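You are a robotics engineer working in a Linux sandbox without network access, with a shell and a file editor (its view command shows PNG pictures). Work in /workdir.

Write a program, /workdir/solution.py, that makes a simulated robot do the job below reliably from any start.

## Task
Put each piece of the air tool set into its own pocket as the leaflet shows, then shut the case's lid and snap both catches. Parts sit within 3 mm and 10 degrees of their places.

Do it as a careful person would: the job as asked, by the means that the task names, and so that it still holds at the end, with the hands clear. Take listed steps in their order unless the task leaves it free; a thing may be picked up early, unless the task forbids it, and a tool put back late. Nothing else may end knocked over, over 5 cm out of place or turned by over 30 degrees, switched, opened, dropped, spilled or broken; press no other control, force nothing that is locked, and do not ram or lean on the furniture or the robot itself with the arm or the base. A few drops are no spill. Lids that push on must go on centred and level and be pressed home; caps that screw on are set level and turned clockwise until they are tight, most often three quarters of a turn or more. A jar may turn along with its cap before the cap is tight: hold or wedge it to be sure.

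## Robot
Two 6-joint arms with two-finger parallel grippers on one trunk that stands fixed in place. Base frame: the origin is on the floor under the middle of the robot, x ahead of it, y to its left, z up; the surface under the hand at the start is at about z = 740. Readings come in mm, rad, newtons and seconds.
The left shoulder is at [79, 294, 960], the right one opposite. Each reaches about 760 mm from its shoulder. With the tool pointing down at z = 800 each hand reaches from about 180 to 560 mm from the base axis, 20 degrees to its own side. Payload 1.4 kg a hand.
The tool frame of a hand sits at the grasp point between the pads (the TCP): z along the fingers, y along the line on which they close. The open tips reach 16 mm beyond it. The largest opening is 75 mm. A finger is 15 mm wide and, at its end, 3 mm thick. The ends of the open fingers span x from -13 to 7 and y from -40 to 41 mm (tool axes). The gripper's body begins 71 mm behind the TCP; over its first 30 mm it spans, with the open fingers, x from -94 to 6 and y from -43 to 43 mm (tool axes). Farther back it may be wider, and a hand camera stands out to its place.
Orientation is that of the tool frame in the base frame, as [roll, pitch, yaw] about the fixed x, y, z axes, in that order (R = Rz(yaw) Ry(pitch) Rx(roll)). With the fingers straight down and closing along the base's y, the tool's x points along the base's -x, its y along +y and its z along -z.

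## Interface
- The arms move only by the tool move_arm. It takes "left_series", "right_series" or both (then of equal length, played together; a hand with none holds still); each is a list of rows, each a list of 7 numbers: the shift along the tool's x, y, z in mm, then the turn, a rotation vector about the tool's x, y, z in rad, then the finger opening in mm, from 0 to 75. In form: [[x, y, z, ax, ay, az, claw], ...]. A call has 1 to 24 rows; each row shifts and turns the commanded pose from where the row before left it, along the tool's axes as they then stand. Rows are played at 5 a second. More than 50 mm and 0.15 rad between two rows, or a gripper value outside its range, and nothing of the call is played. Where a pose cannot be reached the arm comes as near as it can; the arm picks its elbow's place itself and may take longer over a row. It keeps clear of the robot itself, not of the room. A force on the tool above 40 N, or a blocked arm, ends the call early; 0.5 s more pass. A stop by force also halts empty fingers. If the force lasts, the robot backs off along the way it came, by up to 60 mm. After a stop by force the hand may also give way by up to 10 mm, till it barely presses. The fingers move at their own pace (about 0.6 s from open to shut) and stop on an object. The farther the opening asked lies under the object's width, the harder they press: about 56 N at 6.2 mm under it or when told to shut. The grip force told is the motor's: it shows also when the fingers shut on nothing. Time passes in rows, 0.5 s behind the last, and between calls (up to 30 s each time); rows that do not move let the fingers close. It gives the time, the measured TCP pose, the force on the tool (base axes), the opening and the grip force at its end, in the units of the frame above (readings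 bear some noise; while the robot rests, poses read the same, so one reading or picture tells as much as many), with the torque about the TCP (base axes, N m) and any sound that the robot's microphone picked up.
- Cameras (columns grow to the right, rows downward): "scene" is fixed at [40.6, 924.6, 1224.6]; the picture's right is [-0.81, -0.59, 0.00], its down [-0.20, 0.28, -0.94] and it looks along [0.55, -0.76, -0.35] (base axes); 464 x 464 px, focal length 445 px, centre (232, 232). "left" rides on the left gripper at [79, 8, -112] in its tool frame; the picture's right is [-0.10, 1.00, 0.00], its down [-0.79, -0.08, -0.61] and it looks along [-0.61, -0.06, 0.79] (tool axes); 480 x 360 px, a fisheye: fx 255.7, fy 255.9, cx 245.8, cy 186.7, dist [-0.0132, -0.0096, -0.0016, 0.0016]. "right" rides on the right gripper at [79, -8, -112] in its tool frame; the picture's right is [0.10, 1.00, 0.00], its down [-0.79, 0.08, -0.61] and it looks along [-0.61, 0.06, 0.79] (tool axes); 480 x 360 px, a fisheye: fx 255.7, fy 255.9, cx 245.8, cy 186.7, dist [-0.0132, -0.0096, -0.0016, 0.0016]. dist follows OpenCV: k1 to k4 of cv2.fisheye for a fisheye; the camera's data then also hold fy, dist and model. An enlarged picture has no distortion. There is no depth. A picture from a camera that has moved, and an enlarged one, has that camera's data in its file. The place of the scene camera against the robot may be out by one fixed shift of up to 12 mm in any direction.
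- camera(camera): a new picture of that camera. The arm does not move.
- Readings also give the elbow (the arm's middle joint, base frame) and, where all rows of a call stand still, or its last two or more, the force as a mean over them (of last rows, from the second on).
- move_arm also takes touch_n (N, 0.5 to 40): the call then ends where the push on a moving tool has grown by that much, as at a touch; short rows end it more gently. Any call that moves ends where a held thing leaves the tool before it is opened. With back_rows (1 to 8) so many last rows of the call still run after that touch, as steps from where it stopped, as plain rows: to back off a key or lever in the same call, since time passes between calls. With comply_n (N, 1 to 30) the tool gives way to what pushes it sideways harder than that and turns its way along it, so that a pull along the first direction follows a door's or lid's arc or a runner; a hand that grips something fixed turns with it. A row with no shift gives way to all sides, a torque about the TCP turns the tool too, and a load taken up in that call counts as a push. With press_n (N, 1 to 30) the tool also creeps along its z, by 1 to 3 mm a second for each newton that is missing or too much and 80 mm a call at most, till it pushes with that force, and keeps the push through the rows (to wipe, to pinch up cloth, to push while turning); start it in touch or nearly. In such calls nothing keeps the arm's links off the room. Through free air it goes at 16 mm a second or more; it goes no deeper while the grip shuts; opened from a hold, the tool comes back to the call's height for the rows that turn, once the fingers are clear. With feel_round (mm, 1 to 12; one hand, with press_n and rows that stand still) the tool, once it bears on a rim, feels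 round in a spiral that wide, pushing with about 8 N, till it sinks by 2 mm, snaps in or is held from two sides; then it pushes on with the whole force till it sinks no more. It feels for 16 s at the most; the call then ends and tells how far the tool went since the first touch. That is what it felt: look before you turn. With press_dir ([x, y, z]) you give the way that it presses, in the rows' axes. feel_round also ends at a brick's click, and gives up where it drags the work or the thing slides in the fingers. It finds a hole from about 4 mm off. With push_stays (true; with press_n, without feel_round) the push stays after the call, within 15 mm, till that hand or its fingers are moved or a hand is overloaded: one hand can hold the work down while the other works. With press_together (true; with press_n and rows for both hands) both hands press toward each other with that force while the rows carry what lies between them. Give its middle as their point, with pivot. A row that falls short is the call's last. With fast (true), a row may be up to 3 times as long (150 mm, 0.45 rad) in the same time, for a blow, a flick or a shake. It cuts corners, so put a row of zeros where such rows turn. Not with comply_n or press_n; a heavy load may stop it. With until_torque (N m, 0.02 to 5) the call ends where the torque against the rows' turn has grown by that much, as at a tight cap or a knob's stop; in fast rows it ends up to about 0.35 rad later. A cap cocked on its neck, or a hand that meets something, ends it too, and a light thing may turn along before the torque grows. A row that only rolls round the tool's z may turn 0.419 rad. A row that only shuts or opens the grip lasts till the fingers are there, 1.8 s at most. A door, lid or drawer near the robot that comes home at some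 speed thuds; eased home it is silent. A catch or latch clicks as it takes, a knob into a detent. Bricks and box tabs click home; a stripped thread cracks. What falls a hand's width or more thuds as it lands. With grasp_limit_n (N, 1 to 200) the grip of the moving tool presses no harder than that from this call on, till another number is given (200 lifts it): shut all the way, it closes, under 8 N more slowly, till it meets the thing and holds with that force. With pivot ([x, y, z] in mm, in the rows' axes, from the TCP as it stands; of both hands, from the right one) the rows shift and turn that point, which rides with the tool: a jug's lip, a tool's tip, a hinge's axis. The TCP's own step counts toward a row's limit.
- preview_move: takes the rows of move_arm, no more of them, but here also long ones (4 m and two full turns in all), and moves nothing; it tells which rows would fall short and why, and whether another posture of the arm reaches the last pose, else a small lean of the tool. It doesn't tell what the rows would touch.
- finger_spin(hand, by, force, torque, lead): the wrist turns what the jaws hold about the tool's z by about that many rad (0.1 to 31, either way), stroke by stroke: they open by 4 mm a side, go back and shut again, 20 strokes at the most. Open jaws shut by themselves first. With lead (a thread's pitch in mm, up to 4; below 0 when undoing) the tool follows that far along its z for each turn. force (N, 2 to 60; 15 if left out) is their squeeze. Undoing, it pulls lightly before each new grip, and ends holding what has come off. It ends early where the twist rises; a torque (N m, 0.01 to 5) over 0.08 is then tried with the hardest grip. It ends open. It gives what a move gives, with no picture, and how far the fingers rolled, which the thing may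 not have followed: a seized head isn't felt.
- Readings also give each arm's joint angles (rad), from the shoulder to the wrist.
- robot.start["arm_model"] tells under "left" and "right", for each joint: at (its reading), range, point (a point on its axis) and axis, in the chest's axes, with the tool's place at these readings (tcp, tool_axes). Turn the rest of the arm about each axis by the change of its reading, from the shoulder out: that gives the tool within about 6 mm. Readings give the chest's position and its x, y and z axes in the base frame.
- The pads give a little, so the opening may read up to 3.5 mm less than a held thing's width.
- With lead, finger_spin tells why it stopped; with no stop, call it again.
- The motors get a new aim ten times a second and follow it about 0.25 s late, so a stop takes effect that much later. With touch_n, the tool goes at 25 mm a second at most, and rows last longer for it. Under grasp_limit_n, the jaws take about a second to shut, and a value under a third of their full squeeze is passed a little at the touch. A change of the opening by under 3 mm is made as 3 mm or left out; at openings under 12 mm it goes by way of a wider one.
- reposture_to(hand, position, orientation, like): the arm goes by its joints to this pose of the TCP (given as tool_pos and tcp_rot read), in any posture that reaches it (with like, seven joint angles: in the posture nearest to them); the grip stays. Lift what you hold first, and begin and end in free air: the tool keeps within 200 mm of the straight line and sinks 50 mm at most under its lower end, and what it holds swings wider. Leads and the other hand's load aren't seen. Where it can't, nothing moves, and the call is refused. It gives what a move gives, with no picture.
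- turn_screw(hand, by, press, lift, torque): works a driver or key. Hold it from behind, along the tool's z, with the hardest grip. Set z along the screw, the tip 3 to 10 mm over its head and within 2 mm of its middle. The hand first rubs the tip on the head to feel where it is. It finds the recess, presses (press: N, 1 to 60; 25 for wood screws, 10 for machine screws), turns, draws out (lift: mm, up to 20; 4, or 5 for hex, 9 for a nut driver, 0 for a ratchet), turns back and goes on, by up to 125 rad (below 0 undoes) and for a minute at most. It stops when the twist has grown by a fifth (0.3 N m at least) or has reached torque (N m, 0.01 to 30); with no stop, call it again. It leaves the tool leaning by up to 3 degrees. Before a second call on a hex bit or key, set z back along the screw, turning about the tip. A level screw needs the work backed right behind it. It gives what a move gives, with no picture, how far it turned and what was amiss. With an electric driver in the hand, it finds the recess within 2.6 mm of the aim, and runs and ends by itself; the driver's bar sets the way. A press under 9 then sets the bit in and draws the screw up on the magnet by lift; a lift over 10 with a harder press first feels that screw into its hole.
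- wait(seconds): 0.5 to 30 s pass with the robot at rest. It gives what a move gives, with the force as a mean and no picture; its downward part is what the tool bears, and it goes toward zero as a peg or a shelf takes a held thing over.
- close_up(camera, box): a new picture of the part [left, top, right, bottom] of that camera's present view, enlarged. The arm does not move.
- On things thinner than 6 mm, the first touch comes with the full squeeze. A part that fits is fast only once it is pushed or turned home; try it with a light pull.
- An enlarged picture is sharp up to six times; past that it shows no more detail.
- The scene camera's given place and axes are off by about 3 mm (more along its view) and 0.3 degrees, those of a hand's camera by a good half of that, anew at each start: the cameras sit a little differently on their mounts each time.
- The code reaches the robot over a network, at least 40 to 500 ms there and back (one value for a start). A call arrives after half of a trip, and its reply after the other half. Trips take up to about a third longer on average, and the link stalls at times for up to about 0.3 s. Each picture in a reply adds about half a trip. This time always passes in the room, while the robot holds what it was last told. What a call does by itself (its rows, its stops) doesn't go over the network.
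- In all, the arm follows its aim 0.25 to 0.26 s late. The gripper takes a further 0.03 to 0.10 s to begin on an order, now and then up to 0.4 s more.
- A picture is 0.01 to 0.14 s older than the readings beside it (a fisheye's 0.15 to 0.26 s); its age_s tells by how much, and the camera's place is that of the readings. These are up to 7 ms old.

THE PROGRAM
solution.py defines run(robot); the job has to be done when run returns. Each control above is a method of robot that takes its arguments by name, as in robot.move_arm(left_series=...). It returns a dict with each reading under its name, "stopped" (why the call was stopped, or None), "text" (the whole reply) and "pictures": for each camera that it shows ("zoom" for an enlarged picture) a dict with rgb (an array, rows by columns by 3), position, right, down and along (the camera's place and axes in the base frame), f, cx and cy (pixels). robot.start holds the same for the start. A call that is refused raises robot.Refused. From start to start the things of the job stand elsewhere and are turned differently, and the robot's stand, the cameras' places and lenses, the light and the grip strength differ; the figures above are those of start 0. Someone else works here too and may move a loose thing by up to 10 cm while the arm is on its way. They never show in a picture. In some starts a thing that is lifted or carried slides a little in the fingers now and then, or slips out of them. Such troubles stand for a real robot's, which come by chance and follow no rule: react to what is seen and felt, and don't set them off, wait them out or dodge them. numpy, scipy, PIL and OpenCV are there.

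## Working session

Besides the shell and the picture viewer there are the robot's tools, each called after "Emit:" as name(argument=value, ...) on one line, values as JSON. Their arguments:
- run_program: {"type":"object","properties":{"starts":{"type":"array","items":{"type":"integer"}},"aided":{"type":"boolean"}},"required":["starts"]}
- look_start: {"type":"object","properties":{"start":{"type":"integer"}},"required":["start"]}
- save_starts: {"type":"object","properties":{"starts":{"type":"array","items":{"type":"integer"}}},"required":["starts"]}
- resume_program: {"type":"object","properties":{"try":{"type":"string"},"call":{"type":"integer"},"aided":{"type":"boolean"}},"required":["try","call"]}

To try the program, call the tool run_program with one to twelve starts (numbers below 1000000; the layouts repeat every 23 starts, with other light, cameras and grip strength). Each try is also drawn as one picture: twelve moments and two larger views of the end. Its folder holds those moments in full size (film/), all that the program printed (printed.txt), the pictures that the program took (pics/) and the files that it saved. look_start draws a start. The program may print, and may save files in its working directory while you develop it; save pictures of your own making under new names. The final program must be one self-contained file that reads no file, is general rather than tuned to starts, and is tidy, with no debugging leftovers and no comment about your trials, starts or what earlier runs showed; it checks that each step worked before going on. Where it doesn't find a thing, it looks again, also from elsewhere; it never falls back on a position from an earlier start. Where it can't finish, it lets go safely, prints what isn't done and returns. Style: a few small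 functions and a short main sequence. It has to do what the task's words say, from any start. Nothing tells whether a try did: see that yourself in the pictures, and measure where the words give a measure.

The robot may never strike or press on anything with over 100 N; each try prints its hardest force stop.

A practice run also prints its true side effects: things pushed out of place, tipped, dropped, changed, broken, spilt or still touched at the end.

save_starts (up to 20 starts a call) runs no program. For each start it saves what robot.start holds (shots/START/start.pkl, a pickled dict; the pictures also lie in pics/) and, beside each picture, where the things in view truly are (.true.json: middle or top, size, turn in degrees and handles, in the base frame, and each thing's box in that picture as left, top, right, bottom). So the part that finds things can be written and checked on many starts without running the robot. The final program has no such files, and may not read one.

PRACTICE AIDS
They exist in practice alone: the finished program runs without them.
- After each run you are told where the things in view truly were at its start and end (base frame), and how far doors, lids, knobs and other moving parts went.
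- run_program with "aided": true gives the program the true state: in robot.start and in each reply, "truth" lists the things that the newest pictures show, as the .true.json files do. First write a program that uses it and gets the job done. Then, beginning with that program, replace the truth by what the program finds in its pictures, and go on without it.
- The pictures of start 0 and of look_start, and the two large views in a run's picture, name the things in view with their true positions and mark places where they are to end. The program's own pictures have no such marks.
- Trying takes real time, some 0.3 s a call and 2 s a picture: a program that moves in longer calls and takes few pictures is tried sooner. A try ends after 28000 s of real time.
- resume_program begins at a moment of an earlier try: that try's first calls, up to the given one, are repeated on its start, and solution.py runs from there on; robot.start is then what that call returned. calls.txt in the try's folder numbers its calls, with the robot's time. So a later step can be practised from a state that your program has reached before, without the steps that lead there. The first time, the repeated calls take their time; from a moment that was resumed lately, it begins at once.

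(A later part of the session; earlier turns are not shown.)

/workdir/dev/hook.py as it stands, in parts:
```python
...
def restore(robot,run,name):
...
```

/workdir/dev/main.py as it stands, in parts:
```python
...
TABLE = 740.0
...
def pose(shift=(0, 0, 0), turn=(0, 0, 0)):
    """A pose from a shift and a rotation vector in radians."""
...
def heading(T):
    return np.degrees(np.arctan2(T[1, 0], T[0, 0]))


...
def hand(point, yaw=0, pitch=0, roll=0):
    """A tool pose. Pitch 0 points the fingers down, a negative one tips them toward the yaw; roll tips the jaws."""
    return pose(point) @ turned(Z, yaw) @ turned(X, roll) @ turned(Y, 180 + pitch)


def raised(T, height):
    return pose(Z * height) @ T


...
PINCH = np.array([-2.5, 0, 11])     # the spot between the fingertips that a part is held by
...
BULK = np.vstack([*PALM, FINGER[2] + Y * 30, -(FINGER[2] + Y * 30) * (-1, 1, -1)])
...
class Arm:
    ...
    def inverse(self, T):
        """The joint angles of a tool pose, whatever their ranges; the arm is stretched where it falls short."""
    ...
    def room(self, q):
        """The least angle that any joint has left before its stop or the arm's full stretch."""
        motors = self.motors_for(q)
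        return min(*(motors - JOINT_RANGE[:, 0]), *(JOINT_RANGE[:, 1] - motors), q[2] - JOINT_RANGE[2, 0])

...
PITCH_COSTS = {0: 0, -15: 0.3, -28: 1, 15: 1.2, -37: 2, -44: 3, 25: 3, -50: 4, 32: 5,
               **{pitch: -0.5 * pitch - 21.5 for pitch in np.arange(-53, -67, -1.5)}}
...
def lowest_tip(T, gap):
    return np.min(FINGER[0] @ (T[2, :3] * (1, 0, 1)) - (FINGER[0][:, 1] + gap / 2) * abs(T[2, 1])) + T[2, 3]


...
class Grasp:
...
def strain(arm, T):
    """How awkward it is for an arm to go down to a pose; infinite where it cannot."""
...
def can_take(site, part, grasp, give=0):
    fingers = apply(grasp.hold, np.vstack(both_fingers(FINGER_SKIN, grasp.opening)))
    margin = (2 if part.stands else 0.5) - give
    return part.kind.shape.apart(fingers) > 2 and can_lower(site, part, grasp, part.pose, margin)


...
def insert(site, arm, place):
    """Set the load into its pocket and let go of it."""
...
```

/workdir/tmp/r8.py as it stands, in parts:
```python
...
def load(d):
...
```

```bash
cd /workdir && export OMP_NUM_THREADS=1 OPENBLAS_NUM_THREADS=1 && cat > tmp/u1.py <<'E'
import sys; sys.path.insert(0,'/workdir/dev')
from hook import *
from main import *
site=restore(None,'061_start83',sys.argv[1])
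arm=site.arms[1]
print('errors',np.degrees(arm.errors[:6]),arm.errors[6:], 'case',site.case[:3,3])
for p in site.loose: print(p.kind.name,p.middle,heading(p.pose))
part=[p for p in site.loose if 'nipple' in p.kind.name][0]
for frame,width,opening,cost in part.kind.grips:
    contact=part.pose@frame@pose(Z*5)
    for side in (1,-1):
        for pitch in PITCH_COSTS:
            if pitch>-50: continue
            T = hand(contact[:3, 3], heading(contact) + 90 * side, pitch, 0) @ pose(-PINCH)
            T = raised(T, contact[2, 3] - 5 - lowest_tip(T, 0))
            q=arm.inverse(T); belly = np.min(BULK @ T[2, :3]) + T[2, 3] - TABLE
            if abs(q[5])<1.2 and abs(q[4]-np.pi/2)<0.8:
                g=Grasp(arm,part.kind,inv(part.pose)@T,width,opening)
                print(round(heading(contact)+90*side),pitch,'cost',cost,'z',round(contact[2,3]-740,1),q.round(2).tolist(),'room',round(arm.room(q),3),round(arm.room(arm.inverse(raised(T,58))),3),'belly',round(belly,1),'strain',round(strain(arm,T),1),can_take(site,part,g))
E
./py tmp/u1.py 232 | head -120; sed -n 1,279p src/b_models.py | grep -n -i -B1 -A22 "nipple" | head -120
```

```text
>> errors [ 0.  -0.5  0.1 -3.2 -1.2  1.1] [-0.2 -0.8 -2.8 -0.  -0.  -0.  -7.6 -8.   3.3] case [455.9  47.4 764. ]
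>> tape roll [ 415.  -435.4  749. ] -0.00
>> dial gauge [637.8 -89.6 752. ] -61.85
>> hex reducer [296.9 121.8 755. ] 36.61
>> quick coupler [ 650.7 -212.   762. ] -0.01
>> quick coupler [ 479.6 -161.2  762. ] 0.02
>> hex reducer [ 542.6 -295.2  755. ] 2.80
>> steel nipple [ 787.3 -266.4  760.5] 38.88
>> -21 -50 cost 0.00 z 16.00 [0.13, 1.58, 0.24, 0.51, 1.94, 0.33] room -0.19 -0.19 belly 25.40 strain inf True
>> -21 -53.00 cost 0.00 z 16.00 [0.13, 1.6, 0.24, 0.44, 1.96, 0.32] room -0.19 -0.19 belly 17.40 strain inf True
>> -21 -54.50 cost 0.00 z 16.00 [0.14, 1.61, 0.24, 0.41, 1.97, 0.31] room -0.19 -0.19 belly 13.00 strain inf True
>> -21 -56.00 cost 0.00 z 16.00 [0.14, 1.62, 0.24, 0.37, 1.98, 0.3] room -0.19 -0.19 belly 8.60 strain inf True
>> -21 -57.50 cost 0.00 z 16.00 [0.14, 1.63, 0.24, 0.34, 1.99, 0.29] room -0.19 -0.19 belly 4.20 strain inf False
>> -21 -59.00 cost 0.00 z 16.00 [0.14, 1.64, 0.24, 0.3, 2.0, 0.28] room -0.19 -0.19 belly -0.30 strain inf False
>> -21 -60.50 cost 0.00 z 16.00 [0.15, 1.65, 0.24, 0.26, 2.01, 0.27] room -0.19 -0.19 belly -4.70 strain inf False
>> -21 -62.00 cost 0.00 z 16.00 [0.15, 1.66, 0.24, 0.22, 2.02, 0.26] room -0.19 -0.19 belly -9.10 strain inf False
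>> -21 -63.50 cost 0.00 z 16.00 [0.15, 1.67, 0.24, 0.19, 2.03, 0.25] room -0.19 -0.19 belly -13.40 strain inf False
>> -21 -65.00 cost 0.00 z 16.00 [0.15, 1.68, 0.24, 0.15, 2.04, 0.24] room -0.19 -0.19 belly -17.80 strain inf False
>> -21 -66.50 cost 0.00 z 16.00 [0.16, 1.69, 0.24, 0.11, 2.05, 0.23] room -0.19 -0.19 belly -22.20 strain inf False
>> -32 -50 cost 5.50 z 16.00 [0.15, 1.58, 0.24, 0.59, 2.1, 0.51] room -0.19 -0.19 belly 25.40 strain inf True
>> -32 -53.00 cost 5.50 z 16.00 [0.16, 1.59, 0.24, 0.53, 2.13, 0.49] room -0.19 -0.19 belly 17.40 strain inf True
>> -32 -54.50 cost 5.50 z 16.00 [0.17, 1.6, 0.24, 0.49, 2.14, 0.48] room -0.19 -0.19 belly 13.00 strain inf True
>> -32 -56.00 cost 5.50 z 16.00 [0.17, 1.61, 0.24, 0.46, 2.16, 0.46] room -0.19 -0.19 belly 8.60 strain inf True
>> -32 -57.50 cost 5.50 z 16.00 [0.17, 1.62, 0.24, 0.42, 2.17, 0.45] room -0.19 -0.19 belly 4.20 strain inf True
>> -32 -59.00 cost 5.50 z 16.00 [0.18, 1.62, 0.24, 0.39, 2.18, 0.44] room -0.19 -0.19 belly -0.30 strain inf True
>> -32 -60.50 cost 5.50 z 16.00 [0.18, 1.63, 0.24, 0.35, 2.2, 0.42] room -0.19 -0.19 belly -4.70 strain inf True
>> -32 -62.00 cost 5.50 z 16.00 [0.18, 1.64, 0.24, 0.31, 2.21, 0.41] room -0.19 -0.19 belly -9.10 strain inf False
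>> -32 -63.50 cost 5.50 z 16.00 [0.19, 1.65, 0.24, 0.27, 2.22, 0.39] room -0.19 -0.19 belly -13.40 strain inf False
>> -32 -65.00 cost 5.50 z 16.00 [0.19, 1.67, 0.24, 0.23, 2.24, 0.38] room -0.19 -0.19 belly -17.80 strain inf False
>> -32 -66.50 cost 5.50 z 16.00 [0.19, 1.68, 0.24, 0.19, 2.25, 0.36] room -0.19 -0.19 belly -22.20 strain inf False
>> -10 -50 cost 5.50 z 16.00 [0.1, 1.59, 0.24, 0.46, 1.78, 0.18] room -0.19 -0.19 belly 25.40 strain inf True
>> -10 -53.00 cost 5.50 z 16.00 [0.1, 1.6, 0.24, 0.39, 1.79, 0.17] room -0.19 -0.19 belly 17.40 strain inf True
>> -10 -54.50 cost 5.50 z 16.00 [0.1, 1.61, 0.24, 0.36, 1.8, 0.16] room -0.19 -0.19 belly 13.00 strain inf True
>> -10 -56.00 cost 5.50 z 16.00 [0.1, 1.62, 0.24, 0.32, 1.8, 0.16] room -0.19 -0.19 belly 8.60 strain inf True
>> -10 -57.50 cost 5.50 z 16.00 [0.1, 1.63, 0.24, 0.28, 1.81, 0.15] room -0.19 -0.19 belly 4.20 strain inf False
>> -10 -59.00 cost 5.50 z 16.00 [0.11, 1.64, 0.24, 0.25, 1.81, 0.15] room -0.19 -0.19 belly -0.30 strain inf False
>> -10 -60.50 cost 5.50 z 16.00 [0.11, 1.65, 0.24, 0.21, 1.82, 0.14] room -0.19 -0.19 belly -4.70 strain inf False
>> -10 -62.00 cost 5.50 z 16.00 [0.11, 1.66, 0.24, 0.17, 1.82, 0.14] room -0.19 -0.19 belly -9.10 strain inf False
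>> -10 -63.50 cost 5.50 z 16.00 [0.11, 1.67, 0.24, 0.14, 1.83, 0.13] room -0.19 -0.05 belly -13.40 strain inf False
>> -10 -65.00 cost 5.50 z 16.00 [0.11, 1.61, 0.4, 0.02, 1.83, 0.12] room -0.03 0.09 belly -17.80 strain inf False
>> -10 -66.50 cost 5.50 z 16.00 [0.11, 1.57, 0.51, -0.08, 1.84, 0.12] room 0.08 0.18 belly -22.20 strain inf False
>> -43 -50 cost 11.00 z 16.00 [0.18, 1.57, 0.24, 0.71, 2.23, 0.71] room -0.19 -0.19 belly 25.40 strain inf True
>> -43 -53.00 cost 11.00 z 16.00 [0.18, 1.58, 0.24, 0.66, 2.27, 0.69] room -0.19 -0.19 belly 17.40 strain inf True
>> -43 -54.50 cost 11.00 z 16.00 [0.19, 1.59, 0.24, 0.62, 2.29, 0.67] room -0.19 -0.19 belly 13.00 strain inf True
>> -43 -56.00 cost 11.00 z 16.00 [0.19, 1.59, 0.24, 0.59, 2.31, 0.66] room -0.19 -0.19 belly 8.60 strain inf True
>> -43 -57.50 cost 11.00 z 16.00 [0.2, 1.6, 0.24, 0.56, 2.33, 0.64] room -0.19 -0.19 belly 4.20 strain inf True
>> -43 -59.00 cost 11.00 z 16.00 [0.2, 1.61, 0.24, 0.52, 2.35, 0.63] room -0.19 -0.19 belly -0.30 strain inf True
>> -43 -60.50 cost 11.00 z 16.00 [0.21, 1.62, 0.24, 0.49, 2.36, 0.61] room -0.19 -0.19 belly -4.70 strain inf True
>> 1 -50 cost 11.00 z 16.00 [0.06, 1.59, 0.24, 0.44, 1.61, 0.03] room -0.19 -0.19 belly 25.40 strain inf True
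>> 1 -53.00 cost 11.00 z 16.00 [0.06, 1.61, 0.24, 0.37, 1.61, 0.03] room -0.19 -0.19 belly 17.40 strain inf True
>> 1 -54.50 cost 11.00 z 16.00 [0.06, 1.62, 0.24, 0.34, 1.61, 0.03] room -0.19 -0.19 belly 13.00 strain inf True
>> 1 -56.00 cost 11.00 z 16.00 [0.06, 1.62, 0.24, 0.3, 1.61, 0.03] room -0.19 -0.19 belly 8.60 strain inf True
>> 1 -57.50 cost 11.00 z 16.00 [0.07, 1.63, 0.24, 0.26, 1.61, 0.03] room -0.19 -0.19 belly 4.20 strain inf True
>> 1 -59.00 cost 11.00 z 16.00 [0.07, 1.64, 0.24, 0.23, 1.61, 0.03] room -0.19 -0.19 belly -0.30 strain inf True
>> 1 -60.50 cost 11.00 z 16.00 [0.07, 1.65, 0.24, 0.19, 1.61, 0.02] room -0.19 -0.19 belly -4.70 strain inf True
>> 1 -62.00 cost 11.00 z 16.00 [0.07, 1.65, 0.27, 0.14, 1.62, 0.02] room -0.15 0.00 belly -9.10 strain inf True
>> 1 -63.50 cost 11.00 z 16.00 [0.07, 1.56, 0.47, -0.0, 1.62, 0.02] room 0.05 0.13 belly -13.40 strain inf True
>> 1 -65.00 cost 11.00 z 16.00 [0.07, 1.53, 0.56, -0.09, 1.62, 0.02] room 0.14 0.21 belly -17.80 strain inf True
>> 1 -66.50 cost 11.00 z 16.00 [0.07, 1.51, 0.63, -0.16, 1.62, 0.02] room 0.20 0.28 belly -22.20 strain inf True
>> 39 -50 cost 0.00 z 16.00 [-0.04, 1.58, 0.24, 0.6, 1.04, -0.51] room -0.19 -0.19 belly 25.40 strain inf True
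>> 39 -53.00 cost 0.00 z 16.00 [-0.05, 1.59, 0.24, 0.53, 1.01, -0.49] room -0.19 -0.19 belly 17.40 strain inf True
>> 39 -54.50 cost 0.00 z 16.00 [-0.05, 1.6, 0.24, 0.5, 1.0, -0.48] room -0.19 -0.19 belly 13.00 strain inf True
>> 39 -56.00 cost 0.00 z 16.00 [-0.06, 1.61, 0.24, 0.46, 0.98, -0.47] room -0.19 -0.19 belly 8.60 strain inf True
>> 39 -57.50 cost 0.00 z 16.00 [-0.06, 1.62, 0.24, 0.43, 0.97, -0.46] room -0.19 -0.19 belly 4.20 strain inf True
>> 39 -59.00 cost 0.00 z 16.00 [-0.06, 1.62, 0.24, 0.39, 0.95, -0.44] room -0.19 -0.19 belly -0.30 strain inf True
>> 39 -60.50 cost 0.00 z 16.00 [-0.07, 1.63, 0.24, 0.35, 0.94, -0.43] room -0.19 -0.19 belly -4.70 strain inf True
>> 39 -62.00 cost 0.00 z 16.00 [-0.07, 1.64, 0.24, 0.31, 0.93, -0.41] room -0.19 -0.19 belly -9.10 strain inf True
>> 39 -63.50 cost 0.00 z 16.00 [-0.07, 1.65, 0.24, 0.28, 0.91, -0.4] room -0.19 -0.19 belly -13.40 strain inf True
>> 39 -65.00 cost 0.00 z 16.00 [-0.08, 1.66, 0.24, 0.24, 0.9, -0.38] room -0.19 -0.19 belly -17.80 strain inf True
>> 39 -66.50 cost 0.00 z 16.00 [-0.08, 1.68, 0.24, 0.19, 0.89, -0.36] room -0.19 -0.19 belly -22.20 strain inf True
>> 28 -50 cost 5.50 z 16.00 [-0.01, 1.58, 0.24, 0.51, 1.19, -0.34] room -0.19 -0.19 belly 25.40 strain inf True
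>> 28 -53.00 cost 5.50 z 16.00 [-0.02, 1.6, 0.24, 0.44, 1.17, -0.32] room -0.19 -0.19 belly 17.40 strain inf True
>> 28 -54.50 cost 5.50 z 16.00 [-0.02, 1.61, 0.24, 0.41, 1.16, -0.31] room -0.19 -0.19 belly 13.00 strain inf True
>> 28 -56.00 cost 5.50 z 16.00 [-0.03, 1.62, 0.24, 0.37, 1.15, -0.3] room -0.19 -0.19 belly 8.60 strain inf True
>> 28 -57.50 cost 5.50 z 16.00 [-0.03, 1.63, 0.24, 0.34, 1.14, -0.3] room -0.19 -0.19 belly 4.20 strain inf True
>> 28 -59.00 cost 5.50 z 16.00 [-0.03, 1.63, 0.24, 0.3, 1.13, -0.29] room -0.19 -0.19 belly -0.30 strain inf True
>> 28 -60.50 cost 5.50 z 16.00 [-0.03, 1.64, 0.24, 0.26, 1.12, -0.28] room -0.19 -0.19 belly -4.70 strain inf True
>> 28 -62.00 cost 5.50 z 16.00 [-0.04, 1.66, 0.24, 0.23, 1.11, -0.26] room -0.19 -0.19 belly -9.10 strain inf True
>> 28 -63.50 cost 5.50 z 16.00 [-0.04, 1.67, 0.24, 0.19, 1.1, -0.25] room -0.19 -0.19 belly -13.40 strain inf True
>> 28 -65.00 cost 5.50 z 16.00 [-0.04, 1.68, 0.24, 0.15, 1.1, -0.24] room -0.19 -0.19 belly -17.80 strain inf True
>> 28 -66.50 cost 5.50 z 16.00 [-0.04, 1.69, 0.24, 0.11, 1.09, -0.23] room -0.19 -0.19 belly -22.20 strain inf True
>> 50 -50 cost 5.50 z 16.00 [-0.06, 1.57, 0.24, 0.72, 0.91, -0.72] room -0.19 -0.19 belly 25.40 strain inf True
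>> 50 -53.00 cost 5.50 z 16.00 [-0.07, 1.58, 0.24, 0.66, 0.87, -0.69] room -0.19 -0.19 belly 17.40 strain inf True
>> 50 -54.50 cost 5.50 z 16.00 [-0.08, 1.59, 0.24, 0.63, 0.85, -0.68] room -0.19 -0.19 belly 13.00 strain inf True
>> 50 -56.00 cost 5.50 z 16.00 [-0.08, 1.59, 0.24, 0.6, 0.83, -0.67] room -0.19 -0.19 belly 8.60 strain inf True
>> 50 -57.50 cost 5.50 z 16.00 [-0.09, 1.6, 0.24, 0.56, 0.81, -0.65] room -0.19 -0.19 belly 4.20 strain inf True
>> 50 -59.00 cost 5.50 z 16.00 [-0.09, 1.61, 0.24, 0.53, 0.79, -0.63] room -0.19 -0.19 belly -0.30 strain inf True
>> 50 -60.50 cost 5.50 z 16.00 [-0.09, 1.62, 0.24, 0.49, 0.77, -0.62] room -0.19 -0.19 belly -4.70 strain inf True
>> 17 -50 cost 11.00 z 16.00 [0.02, 1.59, 0.24, 0.46, 1.36, -0.18] room -0.19 -0.19 belly 25.40 strain inf True
>> 17 -53.00 cost 11.00 z 16.00 [0.01, 1.6, 0.24, 0.39, 1.35, -0.17] room -0.19 -0.19 belly 17.40 strain inf True
>> 17 -54.50 cost 11.00 z 16.00 [0.01, 1.61, 0.24, 0.36, 1.34, -0.17] room -0.19 -0.19 belly 13.00 strain inf True
>> 17 -56.00 cost 11.00 z 16.00 [0.01, 1.62, 0.24, 0.32, 1.34, -0.16] room -0.19 -0.19 belly 8.60 strain inf True
>> 17 -57.50 cost 11.00 z 16.00 [0.01, 1.63, 0.24, 0.29, 1.33, -0.16] room -0.19 -0.19 belly 4.20 strain inf True
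>> 17 -59.00 cost 11.00 z 16.00 [0.01, 1.64, 0.24, 0.25, 1.32, -0.15] room -0.19 -0.19 belly -0.30 strain inf True
>> 17 -60.50 cost 11.00 z 16.00 [0.0, 1.65, 0.24, 0.21, 1.32, -0.15] room -0.19 -0.19 belly -4.70 strain inf True
>> 17 -62.00 cost 11.00 z 16.00 [0.0, 1.66, 0.24, 0.17, 1.31, -0.14] room -0.19 -0.19 belly -9.10 strain inf True
>> 17 -63.50 cost 11.00 z 16.00 [0.0, 1.67, 0.24, 0.14, 1.31, -0.13] room -0.19 -0.06 belly -13.40 strain inf True
>> 17 -65.00 cost 11.00 z 16.00 [-0.0, 1.61, 0.39, 0.02, 1.3, -0.13] room -0.04 0.09 belly -17.80 strain inf True
>> 17 -66.50 cost 11.00 z 16.00 [-0.0, 1.57, 0.5, -0.07, 1.3, -0.12] room 0.07 0.17 belly -22.20 strain inf True
>> 61 -50 cost 11.00 z 16.00 [-0.08, 1.56, 0.24, 0.88, 0.8, -0.95] room -0.19 -0.19 belly 25.40 strain inf True
>> -51 -50 cost 5 z 33.00 [0.19, 1.53, 0.24, 0.86, 2.31, 0.88] room -0.19 -0.19 belly 42.40 strain inf True
>> -51 -53.00 cost 5 z 33.00 [0.2, 1.54, 0.24, 0.81, 2.36, 0.86] room -0.19 -0.19 belly 34.40 strain inf True
>> -41 -50 cost 5 z 33.00 [0.17, 1.54, 0.24, 0.72, 2.21, 0.67] room -0.19 -0.19 belly 42.40 strain inf True
>> -41 -53.00 cost 5 z 33.00 [0.18, 1.55, 0.24, 0.66, 2.25, 0.65] room -0.19 -0.19 belly 34.40 strain inf True
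>> -41 -54.50 cost 5 z 33.00 [0.19, 1.56, 0.24, 0.63, 2.26, 0.63] room -0.19 -0.19 belly 30.00 strain inf True
>> -41 -56.00 cost 5 z 33.00 [0.19, 1.57, 0.24, 0.59, 2.28, 0.62] room -0.19 -0.19 belly 25.60 strain inf True
>> -41 -57.50 cost 5 z 33.00 [0.19, 1.58, 0.24, 0.56, 2.3, 0.61] room -0.19 -0.19 belly 21.20 strain inf True
>> -41 -59.00 cost 5 z 33.00 [0.2, 1.58, 0.24, 0.52, 2.32, 0.59] room -0.19 -0.19 belly 16.70 strain inf True
>> -41 -60.50 cost 5 z 33.00 [0.2, 1.59, 0.24, 0.49, 2.34, 0.57] room -0.19 -0.19 belly 12.30 strain inf True
>> -41 -62.00 cost 5 z 33.00 [0.21, 1.6, 0.24, 0.45, 2.35, 0.56] room -0.19 -0.19 belly 7.90 strain inf True
>> -41 -63.50 cost 5 z 33.00 [0.21, 1.61, 0.24, 0.41, 2.37, 0.54] room -0.19 -0.19 belly 3.60 strain inf True
>> -31 -50 cost 5 z 33.00 [0.15, 1.55, 0.24, 0.61, 2.08, 0.49] room -0.19 -0.19 belly 42.40 strain inf True
>> -31 -53.00 cost 5 z 33.00 [0.16, 1.56, 0.24, 0.55, 2.11, 0.47] room -0.19 -0.19 belly 34.40 strain inf True
>> -31 -54.50 cost 5 z 33.00 [0.16, 1.57, 0.24, 0.51, 2.13, 0.46] room -0.19 -0.19 belly 30.00 strain inf True
>> -31 -56.00 cost 5 z 33.00 [0.17, 1.58, 0.24, 0.48, 2.14, 0.45] room -0.19 -0.19 belly 25.60 strain inf True
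>> -31 -57.50 cost 5 z 33.00 [0.17, 1.59, 0.24, 0.44, 2.16, 0.44] room -0.19 -0.19 belly 21.20 strain inf True
>> -31 -59.00 cost 5 z 33.00 [0.17, 1.6, 0.24, 0.41, 2.17, 0.42] room -0.19 -0.19 belly 16.70 strain inf True
>> -31 -60.50 cost 5 z 33.00 [0.18, 1.6, 0.24, 0.37, 2.18, 0.41] room -0.19 -0.19 belly 12.30 strain inf True
>> -31 -62.00 cost 5 z 33.00 [0.18, 1.61, 0.24, 0.33, 2.2, 0.39] room -0.19 -0.19 belly 7.90 strain inf False
>> -31 -63.50 cost 5 z 33.00 [0.18, 1.62, 0.24, 0.29, 2.21, 0.38] room -0.19 -0.19 belly 3.60 strain inf False
238-         falls=[turned(Y, 90), UPSIDE_DOWN]),
239:    Kind('steel nipple', [(-24.6, -32.8), (-62.5, -32.8), (-43.6, -1.8)], 10, 60,
240-         flats((0, 0, 11), [30, 90, 150], 16.4) + all_round(28, 10.7, 5),
241-         (GREY, post(7.15, 0, 11.1)), (GREY, post(9.5, 11.1, 20.7, sides=6)), (GREY, post(6, 20.7, 26.6)),
242-         (GREY, post(4, 26.6, 41)), (GREY, np.vstack([post(5.35, 33.1, 34.5), post(4, 31.3, 36.3)])),
243-         (FACET, post(9.5, 20.7, 20.75, sides=6)), (BLACK, post(2.3, 41, 41.05)), falls=[ON_SIDE]),
244-    Kind('tape roll', [(45.8, -101.8)], 6, 0, all_round(9, 48) + all_round(12, 48, 4),
245-         (BRASS, post(24, 0, 1.3)), (GREY, post(22, 1.3, 16.7)), (BRASS, post(24, 16.7, 18)),
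246-         (HOLE, post(12.4, 18, 18.05)), falls=[ON_SIDE]),
247-    Kind('dial gauge', [(45.9, -37.8)], 9.5, 360, all_round(11, 50) + all_round(16, 50, 3),
248-         (BLACK, np.vstack([post(25, 1, 22.8), post(24.1, 0, 24)])), (GREY, post(21.85, 24, 24.05)),
249-         (BRASS, block((-36, -24.5), (-5.75, 5.75), (3.5, 15))), (BRASS, rod(4.9, 36, 46.3, 9.2, 180)),
250-         falls=[ON_SIDE @ turned(Z, 26), ON_SIDE @ turned(Z, 154), UPSIDE_DOWN]),
251-    Kind('hex reducer', [(-11.7, -71.85), (-58.5, -71.85)], 7, 60,
252-         flats((0, 0, 7), [30, 90, 150], 20.6) + all_round(20, 13.2, 2),
253-         (BRASS, np.vstack([post(11.95, 0.9, 15.6, sides=6), post(10.75, 0, 16.8, sides=6)])),
254-         (BRASS, post(6.6, 15.6, 30)), (BLACK, post(3.85, 30, 30.05)), falls=[ON_SIDE, UPSIDE_DOWN]),
255-    Kind('quick coupler', [(-11.7, -111.9), (-58.5, -111.9)], 15.5, 0, all_round(22, 25.4) + all_round(31, 25.4, 3),
256-         (BRASS, post(11.35, 0, 20)), (GREY, np.vstack([post(12.7, 20, 40), post(10.5, 43, 44)])),
257-         (HOLE, post(5.9, 44, 44.05)), falls=[ON_SIDE, UPSIDE_DOWN])]
258-
259-
260-@dataclass(eq=False)
261-class Part:
```

```bash
cd /workdir && export OMP_NUM_THREADS=1 OPENBLAS_NUM_THREADS=1 && ./py tmp/u1.py 232 | grep "z 33" | awk '($2>-12 && $2<20) && $3<-57'; sed -n 1,237p src/b_models.py; sed -n 258,279p src/b_models.py
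```

```text
>> -11 -57.50 cost 5 z 33.00 [0.11, 1.6, 0.24, 0.32, 1.82, 0.17] room -0.19 -0.19 belly 21.20 strain inf False
>> -11 -59.00 cost 5 z 33.00 [0.11, 1.61, 0.24, 0.28, 1.83, 0.16] room -0.19 -0.19 belly 16.70 strain inf False
>> -11 -60.50 cost 5 z 33.00 [0.11, 1.62, 0.24, 0.25, 1.84, 0.15] room -0.19 -0.19 belly 12.30 strain inf False
>> -11 -62.00 cost 5 z 33.00 [0.11, 1.63, 0.24, 0.21, 1.84, 0.15] room -0.19 -0.19 belly 7.90 strain inf False
>> -11 -63.50 cost 5 z 33.00 [0.11, 1.64, 0.24, 0.17, 1.85, 0.14] room -0.19 -0.17 belly 3.60 strain inf False
>> -11 -65.00 cost 5 z 33.00 [0.12, 1.55, 0.44, 0.03, 1.85, 0.13] room 0.01 0.06 belly -0.80 strain inf False
>> -11 -66.50 cost 5 z 33.00 [0.12, 1.52, 0.54, -0.06, 1.86, 0.13] room 0.11 0.16 belly -5.20 strain inf False
>> -1 -57.50 cost 5 z 33.00 [0.07, 1.6, 0.24, 0.3, 1.65, 0.05] room -0.19 -0.19 belly 21.20 strain inf True
>> -1 -59.00 cost 5 z 33.00 [0.07, 1.61, 0.24, 0.26, 1.65, 0.05] room -0.19 -0.19 belly 16.70 strain inf True
>> -1 -60.50 cost 5 z 33.00 [0.07, 1.62, 0.24, 0.23, 1.65, 0.05] room -0.19 -0.19 belly 12.30 strain inf True
>> -1 -62.00 cost 5 z 33.00 [0.07, 1.57, 0.37, 0.12, 1.65, 0.04] room -0.06 -0.04 belly 7.90 strain inf True
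>> -1 -63.50 cost 5 z 33.00 [0.07, 1.51, 0.51, 0.01, 1.66, 0.04] room 0.08 0.11 belly 3.60 strain 15.20 True
>> -1 -65.00 cost 5 z 33.00 [0.08, 1.48, 0.59, -0.07, 1.66, 0.04] room 0.17 0.20 belly -0.80 strain inf True
>> -1 -66.50 cost 5 z 33.00 [0.08, 1.46, 0.66, -0.14, 1.66, 0.04] room 0.23 0.27 belly -5.20 strain inf True
>> 9 -57.50 cost 5 z 33.00 [0.04, 1.6, 0.24, 0.3, 1.47, -0.06] room -0.19 -0.19 belly 21.20 strain inf True
>> 9 -59.00 cost 5 z 33.00 [0.04, 1.61, 0.24, 0.26, 1.47, -0.06] room -0.19 -0.19 belly 16.70 strain inf True
>> 9 -60.50 cost 5 z 33.00 [0.03, 1.62, 0.24, 0.23, 1.47, -0.06] room -0.19 -0.19 belly 12.30 strain inf True
>> 9 -62.00 cost 5 z 33.00 [0.03, 1.58, 0.34, 0.14, 1.46, -0.06] room -0.09 -0.06 belly 7.90 strain inf True
>> 9 -63.50 cost 5 z 33.00 [0.03, 1.52, 0.5, 0.02, 1.46, -0.05] room 0.07 0.10 belly 3.60 strain 15.90 True
>> 9 -65.00 cost 5 z 33.00 [0.03, 1.49, 0.58, -0.06, 1.46, -0.05] room 0.16 0.19 belly -0.80 strain inf True
>> 9 -66.50 cost 5 z 33.00 [0.03, 1.47, 0.65, -0.13, 1.46, -0.05] room 0.22 0.26 belly -5.20 strain inf True
>> 19 -57.50 cost 5 z 33.00 [0.0, 1.6, 0.24, 0.32, 1.3, -0.18] room -0.19 -0.19 belly 21.20 strain inf True
>> 19 -59.00 cost 5 z 33.00 [-0.0, 1.61, 0.24, 0.29, 1.29, -0.17] room -0.19 -0.19 belly 16.70 strain inf True
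>> 19 -60.50 cost 5 z 33.00 [-0.0, 1.62, 0.24, 0.25, 1.28, -0.17] room -0.19 -0.19 belly 12.30 strain inf True
>> 19 -62.00 cost 5 z 33.00 [-0.0, 1.63, 0.24, 0.21, 1.28, -0.16] room -0.19 -0.19 belly 7.90 strain inf True
>> 19 -63.50 cost 5 z 33.00 [-0.01, 1.64, 0.24, 0.18, 1.27, -0.15] room -0.19 -0.19 belly 3.60 strain inf True
>> 19 -65.00 cost 5 z 33.00 [-0.01, 1.58, 0.39, 0.06, 1.27, -0.15] room -0.04 0.02 belly -0.80 strain inf True
>> 19 -66.50 cost 5 z 33.00 [-0.01, 1.53, 0.51, -0.04, 1.26, -0.14] room 0.08 0.13 belly -5.20 strain inf True

# ---------------------------------------------------------------- shapes of the gripper, the case and the parts

# Chrome mirrors the table and has no outline to go by; a facet is flat steel that shows against the steel round it.
BLACK, BLUE, BRASS, GREY, HOLE, CHROME, FACET = range(7)


def circle(radius, centre=(0, 0), sides=32, first=0, last=360):
    angles = np.radians(np.linspace(first, last, sides, endpoint=last - first < 360))
    return centre + radius * np.c_[np.cos(angles), np.sin(angles)]


def prism(outline, low, high):
    return np.array([(x, y, z) for x, y in outline for z in (low, high)])


def block(xs, ys, zs):
    return np.array(list(itertools.product(xs, ys, zs)), float)


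def post(radius, low, high, top_radius=None, sides=32):
    """An upright cylinder or cone."""
    ends = (radius, low), (top_radius or radius, high)
    return np.array([(x, y, z) for r, z in ends for x, y in circle(r, sides=sides)])


def rod(radius, start, end, height, yaw=0):
    """A lying cylinder that runs outward along the yaw."""
    return apply(raised(turned(Z, yaw), height) @ turned(Y, 90), post(radius, start, end, sides=24))


def rounded(solid, radius):
    """A solid grown by a ball."""
    points = (solid[:, None] + radius * unit(block(*[(-1, 0, 1)] * 3))).reshape(-1, 3)
    return points[ConvexHull(points).vertices]


def skin(solid, step):
    """Points spread over the surface of a convex solid."""
    points = []
    for corners in solid[ConvexHull(solid).simplices]:
        n = int(norm(corners - np.roll(corners, 1, 0), axis=1).max() / step) + 1
        points += [np.array([i, j, n - i - j]) @ corners / n for i in range(n + 1) for j in range(n + 1 - i)]
    points = np.array(points)
    return np.vstack([solid, points[np.unique(np.round(points / step), axis=0, return_index=True)[1]]])


class Shape:
    """A thing made of coloured convex solids."""

    def __init__(self, *pieces):
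        self.colours = np.array([colour for colour, _ in pieces])
        self.solids = [solid for _, solid in pieces]
        self.points = np.vstack(self.solids)
        self.low, self.high = self.points.min(0), self.points.max(0)
        self.middle, self.radius = (self.low + self.high) / 2, norm(self.high - self.low) / 2
        planes = [np.unique(ConvexHull(solid).equations.round(4), axis=0) for solid in self.solids]
        self.planes = np.vstack(planes)
        self.firsts = np.cumsum([0] + [len(p) for p in planes[:-1]])

    def apart(self, points):
        """Roughly how far the nearest of the points lies outside."""
        return np.maximum.reduceat(points @ self.planes[:, :3].T + self.planes[:, 3], self.firsts, axis=1).min()

    def cast(self, eye, targets):
        """The first solid on each ray (-1 for none) and its depth, which is 1 at the target."""
        along = (targets - eye) @ self.planes[:, :3].T + 1e-9
        cut = -(self.planes[:, :3] @ eye + self.planes[:, 3]) / along
        enter = np.maximum.reduceat(np.where(along < 0, cut, 0), self.firsts, axis=1)
        leave = np.minimum.reduceat(np.where(along > 0, cut, np.inf), self.firsts, axis=1)
        depth = np.where(enter < leave, enter, np.inf)
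        return np.where(np.isfinite(depth.min(1)), depth.argmin(1), -1), depth.min(1)

    def edges(self, eye):
        """Points, tangents and outward normals of the outlines and colour borders that show from the eye."""
        sight = unit(self.middle - eye)
        across = np.linalg.svd(sight[None])[2][1:].T
        step = self.radius / 35
        points, tangents, normals, owners = [], [], [], []
        for index, solid in enumerate(self.solids):
            flat = (solid - eye) @ across / ((solid - eye) @ sight)[:, None] * norm(self.middle - eye)
            loop = cv2.convexHull(flat.astype(np.float32), returnPoints=False).ravel()
            loop = np.r_[loop, loop[0]]
            run = np.r_[0, np.cumsum(norm(np.diff(flat[loop], axis=0), axis=1))]
            at = np.interp(np.arange(step / 2, run[-1], step), run, np.arange(len(loop)))
            a, b = solid[loop[at.astype(int)]], solid[loop[at.astype(int) + 1]]
            normal = unit(np.cross(b - a, a - eye))
            points.append(a + (b - a) * (at % 1)[:, None])
            tangents.append(unit(b - a))
            normals.append(normal * np.sign(np.sum(normal * (a - solid.mean(0)), 1))[:, None])
            owners.append(np.full(len(at), index))
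        points, tangents, normals, owners = map(np.concatenate, (points, tangents, normals, owners))
        inside, outside = (self.cast(eye, points + normals * side)[0] for side in (-0.25, 0.5))
        shows = (inside == owners) & ((outside < 0) | (self.colours[outside] != self.colours[owners]))
        shows &= self.colours[owners] != CHROME
        return points[shows], tangents[shows], normals[shows]


# The gripper, in the tool frame. The finger is the one on the +y side, with the jaws shut.
FINGER = [np.vstack([block(xs, (0, thick), [z]) for xs, thick, z in levels]) for levels in (
    (((-6.5, 4.7), 2.2, 16), ((-18.5, 5.3), 4, 4), ((-33, 5.5), 7, -12)),
    (((-33, 5.5), 7, -12), ((-55, 6), 17, -37)),
    (((-55, 6), 17, -37), ((-94, 6), 23.5, -52), ((-94, 6), 23.5, -71)))]
PINCH = np.array([-2.5, 0, 11])     # the spot between the fingertips that a part is held by
PALM = [block((-96, 6), (-43, 43), (-92, -71)), block((-96, -76), (-15, 15), (-110, -90)),
        block((-72, -16), (-28, 28), (-200, -90)), block((-16, 75), (-14, 14), (-129, -117)),
        apply(pose((79, 0, -112)) @ turned(Y, -37.7), block((-11, 11), (-21, 21), (-22, 0)))]
BULK = np.vstack([*PALM, FINGER[2] + Y * 30, -(FINGER[2] + Y * 30) * (-1, 1, -1)])
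FINGER_SKIN = np.vstack([skin(solid, step) for solid, step in zip(FINGER, (4, 8, 12))])
PALM_SKIN = np.vstack([skin(solid, 14) for solid in PALM])
WRIST_SKIN = np.vstack([skin(solid, 25) for solid in (rod(31, 0, 93, -74), block((-40, 32), (-36, 36), (-45, 32)))])


def both_fingers(points, gap):
    return [(points + Y * gap / 2) * (1, side, 1) for side in (1, -1)]


# The case, in its own frame: the origin is the middle of the foam's top, x points to the hinge and y to the left.
FOAM_HEIGHT = 24.0
HINGE = pose((90.3, 0, 0))
LID_OPEN = 108.0
FULL_DRAW = 80.0    # how far the case may be slid toward the robot for a while, to get at what lies behind it
TAB, TAB_WIDTH = np.array([-191, 0, 15]), 50      # where the lid's tab is pinched, in the lid's frame
CATCHES = [pose((-95.3, y, -15)) for y in (85, -85)]
FOAM_OUTLINES = [np.array(outline, float) for outline in (
    [(81.8, 138), (81.8, -138), (-81.7, -138), (-81.7, 138)],
    [(68.6, 108.9), (68.6, 63.2), (64.6, 63.2), (64.6, 0.4), (49, 0.4), (49, 63.2), (45, 63.2), (45, 68.7),
     (5.6, 80.3), (-8.6, 104.1), (-8.6, 127.2), (53.7, 113.5)],
    [(35.4, 66.2), (35.4, 16.3), (16.6, 16.3), (16.6, 31.8), (1.2, 31.8), (1.2, 50.7), (16.6, 50.7), (16.6, 66.2)],
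    [(-8.3, 53.8), (-8.3, 19.3), (-27.2, 19.3), (-27.2, 34.9), (-42.6, 34.9), (-42.6, 53.8)],
    [(-20.2, 123.1), (-20.2, 73.3), (-39.1, 73.3), (-39.1, 123.1)],
    [(-51.4, 128.1), (-51.4, 17.3), (-71.7, 17.3), (-71.7, 128.1)],
    [*circle(26.2, (45.9, -37.8), 23, -164.6, 164.6), (-0.7, -30.8), (-0.7, -44.7)],
    circle(25.25, (45.8, -101.8)),
    *(circle(8.05, centre) for centre in ((-43.6, -1.8), (-24.6, -32.8), (-62.5, -32.8))),
    *(circle(12.75, (x, -71.85), 6) for x in (-11.7, -58.5)),
    *(circle(12.65, (x, -111.9)) for x in (-11.7, -58.5)))]

TRAY = Shape((BLACK, block((-88, 98), (-144, 144), (-FOAM_HEIGHT, 1))),
             *((BLACK, apply(catch, block((-33, 6), (-21, 21), (-9, 24)))) for catch in CATCHES))
LID = Shape((GREY, block((-177, 0), (-142, 142), (0, 36))))
TAB_AND_RIM = Shape((GREY, block((-193.4, -175.1), (-25, 25), (12.6, 16.9))),
                    (GREY, block((-179.9, -174.6), (-50, 50), (0.1, 4.3))))


def foam_edges():
    """Points, tangents and normals along the foam's edges; the normals point into the foam."""
    rows = []
    for index, outline in enumerate(FOAM_OUTLINES):
        inward = np.sign(cv2.contourArea(outline.astype(np.float32), True)) * (-1 if index else 1)
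        for a, b in zip(outline, np.roll(outline, -1, 0)):
            n, (tx, ty) = int(norm(b - a) / 2) + 1, unit(b - a)
            rows += [[(*(a + (b - a) * (i + 0.5) / n), 0), (tx, ty, 0), (-ty * inward, tx * inward, 0)]
                     for i in range(n)]
    return tuple(np.array(rows).transpose(1, 0, 2))


FOAM_EDGES = foam_edges()


def lid_frame(angle):
    """The lid in the case's frame; shut, it has the case's axes, with the origin on the hinge."""
    return HINGE @ turned(Y, angle)


class Kind:
    """A sort of part. Its frame has the case's axes once it is seated, and the origin level with its underside.

    seats are its places in the case, depth below the foam's top. It looks the same every period degrees (0 if round).
    falls are the turns after which it can rest and looks different; rolls tells that it is round about its y axis.
    """

    def __init__(self, name, seats, depth, period, grips, *pieces, falls=(), rolls=False):
        self.name, self.period, self.grips, self.depth, self.rolls = name, period, grips, depth, rolls
        self.seats = [pose((*seat, -depth)) for seat in seats]
        self.shape = Shape(*pieces)
        self.radius = self.shape.radius
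        self.yaw_step = min(20, 750 / self.radius)
        self.skin = np.vstack([skin(solid, 9)[::3] for solid in self.shape.solids])
        blocks = self.shape.solids if self.radius > 50 else [self.shape.points]
        self.boxes = [(solid.min(0), solid.max(0)) for solid in blocks]
        self.stances = [pose(), *falls]
        sizes = np.array([np.prod(np.sort(np.ptp(solid, axis=0))[1:]) for solid in self.shape.solids])
        self.areas = np.array([sizes[self.shape.colours == colour].sum() for colour in (BLACK, BLUE, BRASS)])

    def resting(self, turn):
        """The pose of the turned part with its middle above the origin and its underside level with it."""
        T = turn @ pose(-self.shape.middle)
        return raised(T, -apply(T, self.shape.points)[:, 2].min())


def flats(spot, angles, width, cost=0, spare=13):
    """Grips across parallel sides, each as (frame, width, opening, cost).

    The frame lies between the fingertips with x along the closing line. Skewed ones serve where no other does.
    """
    return [(pose(spot) @ turned(Z, angle + skew), width, width + spare, cost + abs(skew) * 0.5)
            for angle in angles for skew in (0, -11, 11, -22, 22)[:5 if width < 25 else 3]]


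def all_round(height, width, cost=0):
    return [(pose(Z * height) @ turned(Z, angle), width, width + 13, cost) for angle in range(0, 180, 10)]


def connector(*yaws):
    pieces = [(BLACK, rounded(block((-4.4, 4.4), (-4.4, 4.4), (3.85, 12.65)), 3.5))]
    for yaw in yaws:
        pieces += [(BLACK, rod(8.2, 5.5, 20.8, 8.25, yaw)), (BLUE, rod(7.95, 20.8, 24, 8.25, yaw)),
                   (HOLE, rod(3.75, 24, 24.05, 8.25, yaw))]
    return pieces


ON_SIDE, UPSIDE_DOWN = turned(X, 90), turned(X, 180)

# In the leaflet's order.
KINDS = [
    Kind('straight connector', [(-29.65, 98.2)], 5.2, 180,
         flats((0, 0, 6.5), [0], 16.4) + flats((0, 0, 7), [90], 48)
         + flats((0, 13, 5), [0], 16.4, 3) + flats((0, -13, 5), [0], 16.4, 3), *connector(90, -90), rolls=True),
    Kind('elbow connector', [(-17.75, 44.2)], 5.2, 360,
         flats((-8, 0, 7), [0], 32) + flats((0, -8, 7), [90], 32)
         + flats((0, -19, 5), [0], 16.4, 3) + flats((-19, 0, 5), [90], 16.4, 3), *connector(-90, 180)),
    Kind('tee connector', [(26, 41.25)], 5.2, 360,
         flats((-8, 0, 7), [0], 32) + flats((0, 0, 7), [90], 48) + flats((-19, 0, 5), [90], 16.4, 3)
         + flats((0, -19, 5), [0], 16.4, 3) + flats((0, 19, 5), [0], 16.4, 3), *connector(90, -90, 180)),
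    Kind('tire chuck', [(-61.55, 72.7)], 6, 360,
         flats((0, 0, 5.7), [0], 12) + flats((0, 18, 5.7), [0], 12, 3) + flats((0, -18, 5.7), [0], 12, 3),
         (BRASS, rod(9.1, 39.8, 54.2, 9, 90)), (CHROME, rod(6, -36.8, 39.8, 9, 90)),
         (BLACK, rod(9.1, 36.8, 54.2, 9, -90)), rolls=True),
    Kind('blow gun', [(56.8, 64.2)], 9, 360,
         flats((-29, 41.6, 9), [76], 21.9, spare=9)
         + flats((0, -21, 3.7), [0], 7.8, 1.5)[:1] + flats((0, -29, 3.7), [0], 7.8, 3)[:3],
         (BLUE, rounded(block((-7.5, 7.5), (3.4, 40.6), (3.4, 18.6)), 3.4)),
         (BLUE, rounded(prism([(-59.9, 41.3), (-59.9, 57), (0, 26.6), (0, 42.2)], 3.4, 18.6), 3.4)),
         (BLACK, prism([(-49.6, 17.1), (-48.6, 20.8), (-10.5, 5.5), (-10.5, 13.6)], 4.1, 17.9)),
         (GREY, rod(6.8, 0, 10, 11, -90)), (GREY, rod(3.9, 10, 50.7, 11, -90)),
         (GREY, np.vstack([rod(5.35, 50.7, 58.5, 11, -90), rod(3, 58.5, 62.4, 11, -90)])),


@dataclass(eq=False)
class Part:
    kind: Kind
    pose: np.ndarray
    seat: np.ndarray = None     # its pose in the case's frame, once it is packed

    @property
    def middle(self):
        return apply(self.pose, self.kind.shape.middle)

    @property
    def lean(self):
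        """0 the right way up, 90 on its side and 180 upside down."""
        return 90 * round(tilt(self.pose) / 90)

    @property
    def stands(self):
        """Whether it is the right way up on the table."""
        return tilt(self.pose) < 3 and abs(self.pose[2, 3] - TABLE) < 2
```

```bash
cd /workdir && export OMP_NUM_THREADS=1 OPENBLAS_NUM_THREADS=1 && ls shots | head -50 | tr '\n' ' '; ls runs | grep -E "start(14|37|60|83)$"; cat > tmp/u2.py <<'E'
import json,glob,numpy as np
for s in range(23):
    fs=glob.glob(f'/workdir/shots/{s}/pics/*.true.json')
    seen={}
    for f in fs:
        d=json.load(open(f)); d=d if isinstance(d,list) else d.get('things',d)
        for t in d:
            c=t.get('centre')
            if c and 'case' not in t['name'] and 'lid' not in t['name']: seen[(t['name'],tuple(c))]=np.hypot(c[0]-60,abs(c[1])-300)
    top=sorted(seen.items(),key=lambda e:-e[1])[:2]
    print(s,len(seen),[(k[0],k[1][:2],round(v)) for k,v in top])
E
python3 tmp/u2.py
```

```text
0 1 10 11 12 13 14 15 16 17 18 19 2 20 21 22 23 3 4 46 5 6 7 8 9 030_start14
036_start37
061_start83
0 14 [('blow gun', (572.0, 222.0), 518), ('steel nipple', (533.0, -224.0), 479)]
1 14 [('dial gauge', (663.0, -10.0), 669), ('tee connector', (652.0, 494.0), 623)]
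2 14 [('steel nipple', (711.0, 31.0), 704), ('hex reducer', (633.0, -204.0), 581)]
3 14 [('steel nipple', (614.0, -84.0), 595), ('quick coupler', (598.0, -196.0), 548)]
4 14 [('steel nipple', (767.0, -345.0), 708), ('steel nipple', (663.0, -253.0), 605)]
5 14 [('dial gauge', (627.0, -111.0), 598), ('blow gun', (647.0, 233.0), 591)]
6 14 [('hex reducer', (612.0, -108.0), 584), ('hex reducer', (574.0, -395.0), 523)]
7 14 [('blow gun', (596.0, 259.0), 538), ('dial gauge', (557.0, -164.0), 515)]
8 14 [('steel nipple', (677.0, -172.0), 630), ('dial gauge', (602.0, -365.0), 546)]
9 14 [('hex reducer', (732.0, -97.0), 702), ('dial gauge', (710.0, -276.0), 650)]
10 14 [('hex reducer', (706.0, -418.0), 657), ('blow gun', (638.0, 146.0), 598)]
11 14 [('hex reducer', (688.0, -173.0), 641), ('thread tape roll', (632.0, 29.0), 633)]
12 14 [('dial gauge', (742.0, -122.0), 705), ('straight connector', (681.0, 43.0), 672)]
13 14 [('steel nipple', (718.0, -228.0), 662), ('steel nipple', (701.0, -374.0), 645)]
14 14 [('steel nipple', (787.0, -264.0), 728), ('dial gauge', (639.0, -84.0), 618)]
15 14 [('quick coupler', (693.0, -180.0), 644), ('dial gauge', (608.0, -124.0), 576)]
16 14 [('tee connector', (634.0, 265.0), 575), ('elbow connector', (550.0, -98.0), 530)]
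17 14 [('thread tape roll', (601.0, -117.0), 571), ('blow gun', (532.0, 232.0), 477)]
18 14 [('thread tape roll', (699.0, -529.0), 679), ('hex reducer', (692.0, -203.0), 639)]
19 14 [('dial gauge', (727.0, -107.0), 694), ('steel nipple', (676.0, -189.0), 626)]
20 14 [('quick coupler', (649.0, -18.0), 653), ('hex reducer', (565.0, -533.0), 556)]
21 14 [('quick coupler', (760.0, -381.0), 705), ('straight connector', (690.0, 82.0), 667)]
22 14 [('thread tape roll', (664.0, -25.0), 664), ('tee connector', (590.0, 603.0), 610)]
```

```bash
cd /workdir && for r in 030_start14 036_start37; do X="reply: None" W=200 ./n $r | grep -A6 -E "PICK steel nipple right \[ 7" | head -24; X="reply: None" W=200 ./n $r | tail -3; done; grep -l "PICK steel nipple right \[ 7[6-9]" runs/*/notes.txt; grep -h -E "PICK .* \[ ?7[3-9]" runs/0[3-6]*/notes.txt | cut -c1-150
```

```text
[703] >> Setback: the blow gun does not go into its pocket.
[703] Traceback (most recent call last):
[703] real 1232.04 cpu 231.60 calls 703 pics 290
[227] PICK steel nipple right [ 796.1 -244.3 760.5] z0 0.00 yaw 3 pitch -63 tilt 1 w 10.70 t 458.40
[235] load pic 96 met 0.75 n 1 gap 9.50 grip [10.1 -0.7 -0.7 -0.5 -0.5 -1.1]
[235] SET DOWN [ 471.5 -305. ] 30.00 tilt 0
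[237] load pic 97 met 0.86 n 2 gap 9.50 grip [10.1 -0.7 -0.7 -0.5 -0.5 -1.1]
[242] again pic 98 steel nipple (array([-1.4, -0.1, 0. ]), 4)
[242] PICK steel nipple right [ 470.1 -305.1 760.5] z0 0.00 yaw 34 pitch -15 tilt 0 w 16.40 t 496.00
[248] load pic 100 met 0.99 n 1 gap 15.40 grip [-0.8 -0. 1.3 0.5 0.1 0.2]
[477] SNAPPED
[479] >> The case is packed, shut and snapped.
[479] real 924.38 cpu 140.07 calls 479 pics 181
runs/027_start4/notes.txt
runs/031_start4/notes.txt
runs/036_start37/notes.txt
runs/051_start50/notes.txt
runs/055_start27/notes.txt
[210] PICK steel nipple right [ 769.  -348.1  760.5] z0 0.00 yaw -24 pitch -59 w 10.70 t 416.10
[310] PICK dial gauge right [ 733.3 -123.6  752. ] z0 0.10 yaw 22 pitch -49 tilt 1 w 50 t 629.40
[227] PICK steel nipple right [ 796.1 -244.3  760.5] z0 0.00 yaw 3 pitch -63 tilt 1 w 10.70 t 458.40
[256] PICK steel nipple right [ 772.5 -347.9  760.5] z0 0.00 yaw -23 pitch -60 tilt 1 w 10.70 t 636.90
[443] PICK quick coupler right [ 754.7 -393.1  762. ] z0 0.00 yaw -9 pitch -54 tilt 1 w 25.40 t 1007.90
[602] PICK quick coupler right [ 755.1 -391.7  762. ] z0 0.00 yaw -10 pitch -54 tilt 0 w 25.40 t 1273.40
[244] PICK steel nipple right [ 764.9 -346.   760.5] z0 0.00 yaw -25 pitch -61 tilt 1 w 10.70 t 504.70
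[495] PICK quick coupler right [ 756.8 -379.3  762. ] z0 0.00 yaw -9 pitch -56 tilt 1 w 25.40 t 1031.00
[397] PICK hex reducer right [731.9 -92.7 755. ] z0 0.00 yaw 35 pitch -57 tilt 1 w 13.20 t 864.00
[322] PICK dial gauge right [ 737.6 -120.4  751.9] z0 0.07 yaw 21 pitch -53 tilt 1 w 50 t 761.10
[341] PICK hex reducer right [ 753.  -207.2  755. ] z0 0.00 yaw 27 pitch -56 tilt 0 w 13.20 t 797.00
```

```bash
cd /workdir && export OMP_NUM_THREADS=1 OPENBLAS_NUM_THREADS=1 && ./py tmp/v.py 061_start83:100,101,102,105 && cat tmp/v.py | head -30; python3 - <<'E'
import pickle
s=pickle.load(open('/workdir/shots/0/start.pkl','rb'))
for j in s['arm_model']['right']['joints'] if isinstance(s['arm_model']['right'],dict) and 'joints' in s['arm_model']['right'] else [s['arm_model']['right']]: print(j)
E
```

```text
(340, 1360, 3)
from rep import *
# v.py run:pic,pic run:pic ...
ims=[]
for a in sys.argv[1:]:
    r,p=a.split(':'); L=Log(r)
    for i in p.split(','): ims.append(cv2.resize(L.view(int(i)).picture['rgb'],(340,340)))
montage(ims,min(4,len(ims)))
{'at': [-0.51958, 0.09879, 0.0, 1.79978, 1.24407, 1.5804, -0.51609], 'range': [[-2.58309, 3.01942], [-1.53589, 2.05949], [0.0, 0.0], [0.03491, 3.05433], [-1.53589, 1.53589], [0.03491, 3.10669], [-2.05949, 2.05949]], 'point': [[60.0, -300.0, -40.9], [77.4, -309.9, 0.0], [77.4, -309.9, 0.0], [100.0, -322.8, 262.7], [318.1, -447.6, 240.6], [352.3, -467.2, 166.6], [317.8, -447.8, 131.3]], 'axis': [[0.0, 0.0, 1.0], [0.4965, 0.8681, 0.0], [0.0, 0.0, 0.0], [0.4965, 0.8681, 0.0], [0.4965, 0.8681, 0.0], [-0.8681, 0.4965, 0.0012], [-0.0059, -0.0077, -1.0]], 'slides': [False, False, False, False, False, False, False], 'tcp': [273.0, -448.7, 0.6], 'tool_axes': [[-1.0, 0.0034, 0.0058], [0.0034, 1.0, -0.0078], [-0.0059, -0.0077, -1.0]]}
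```

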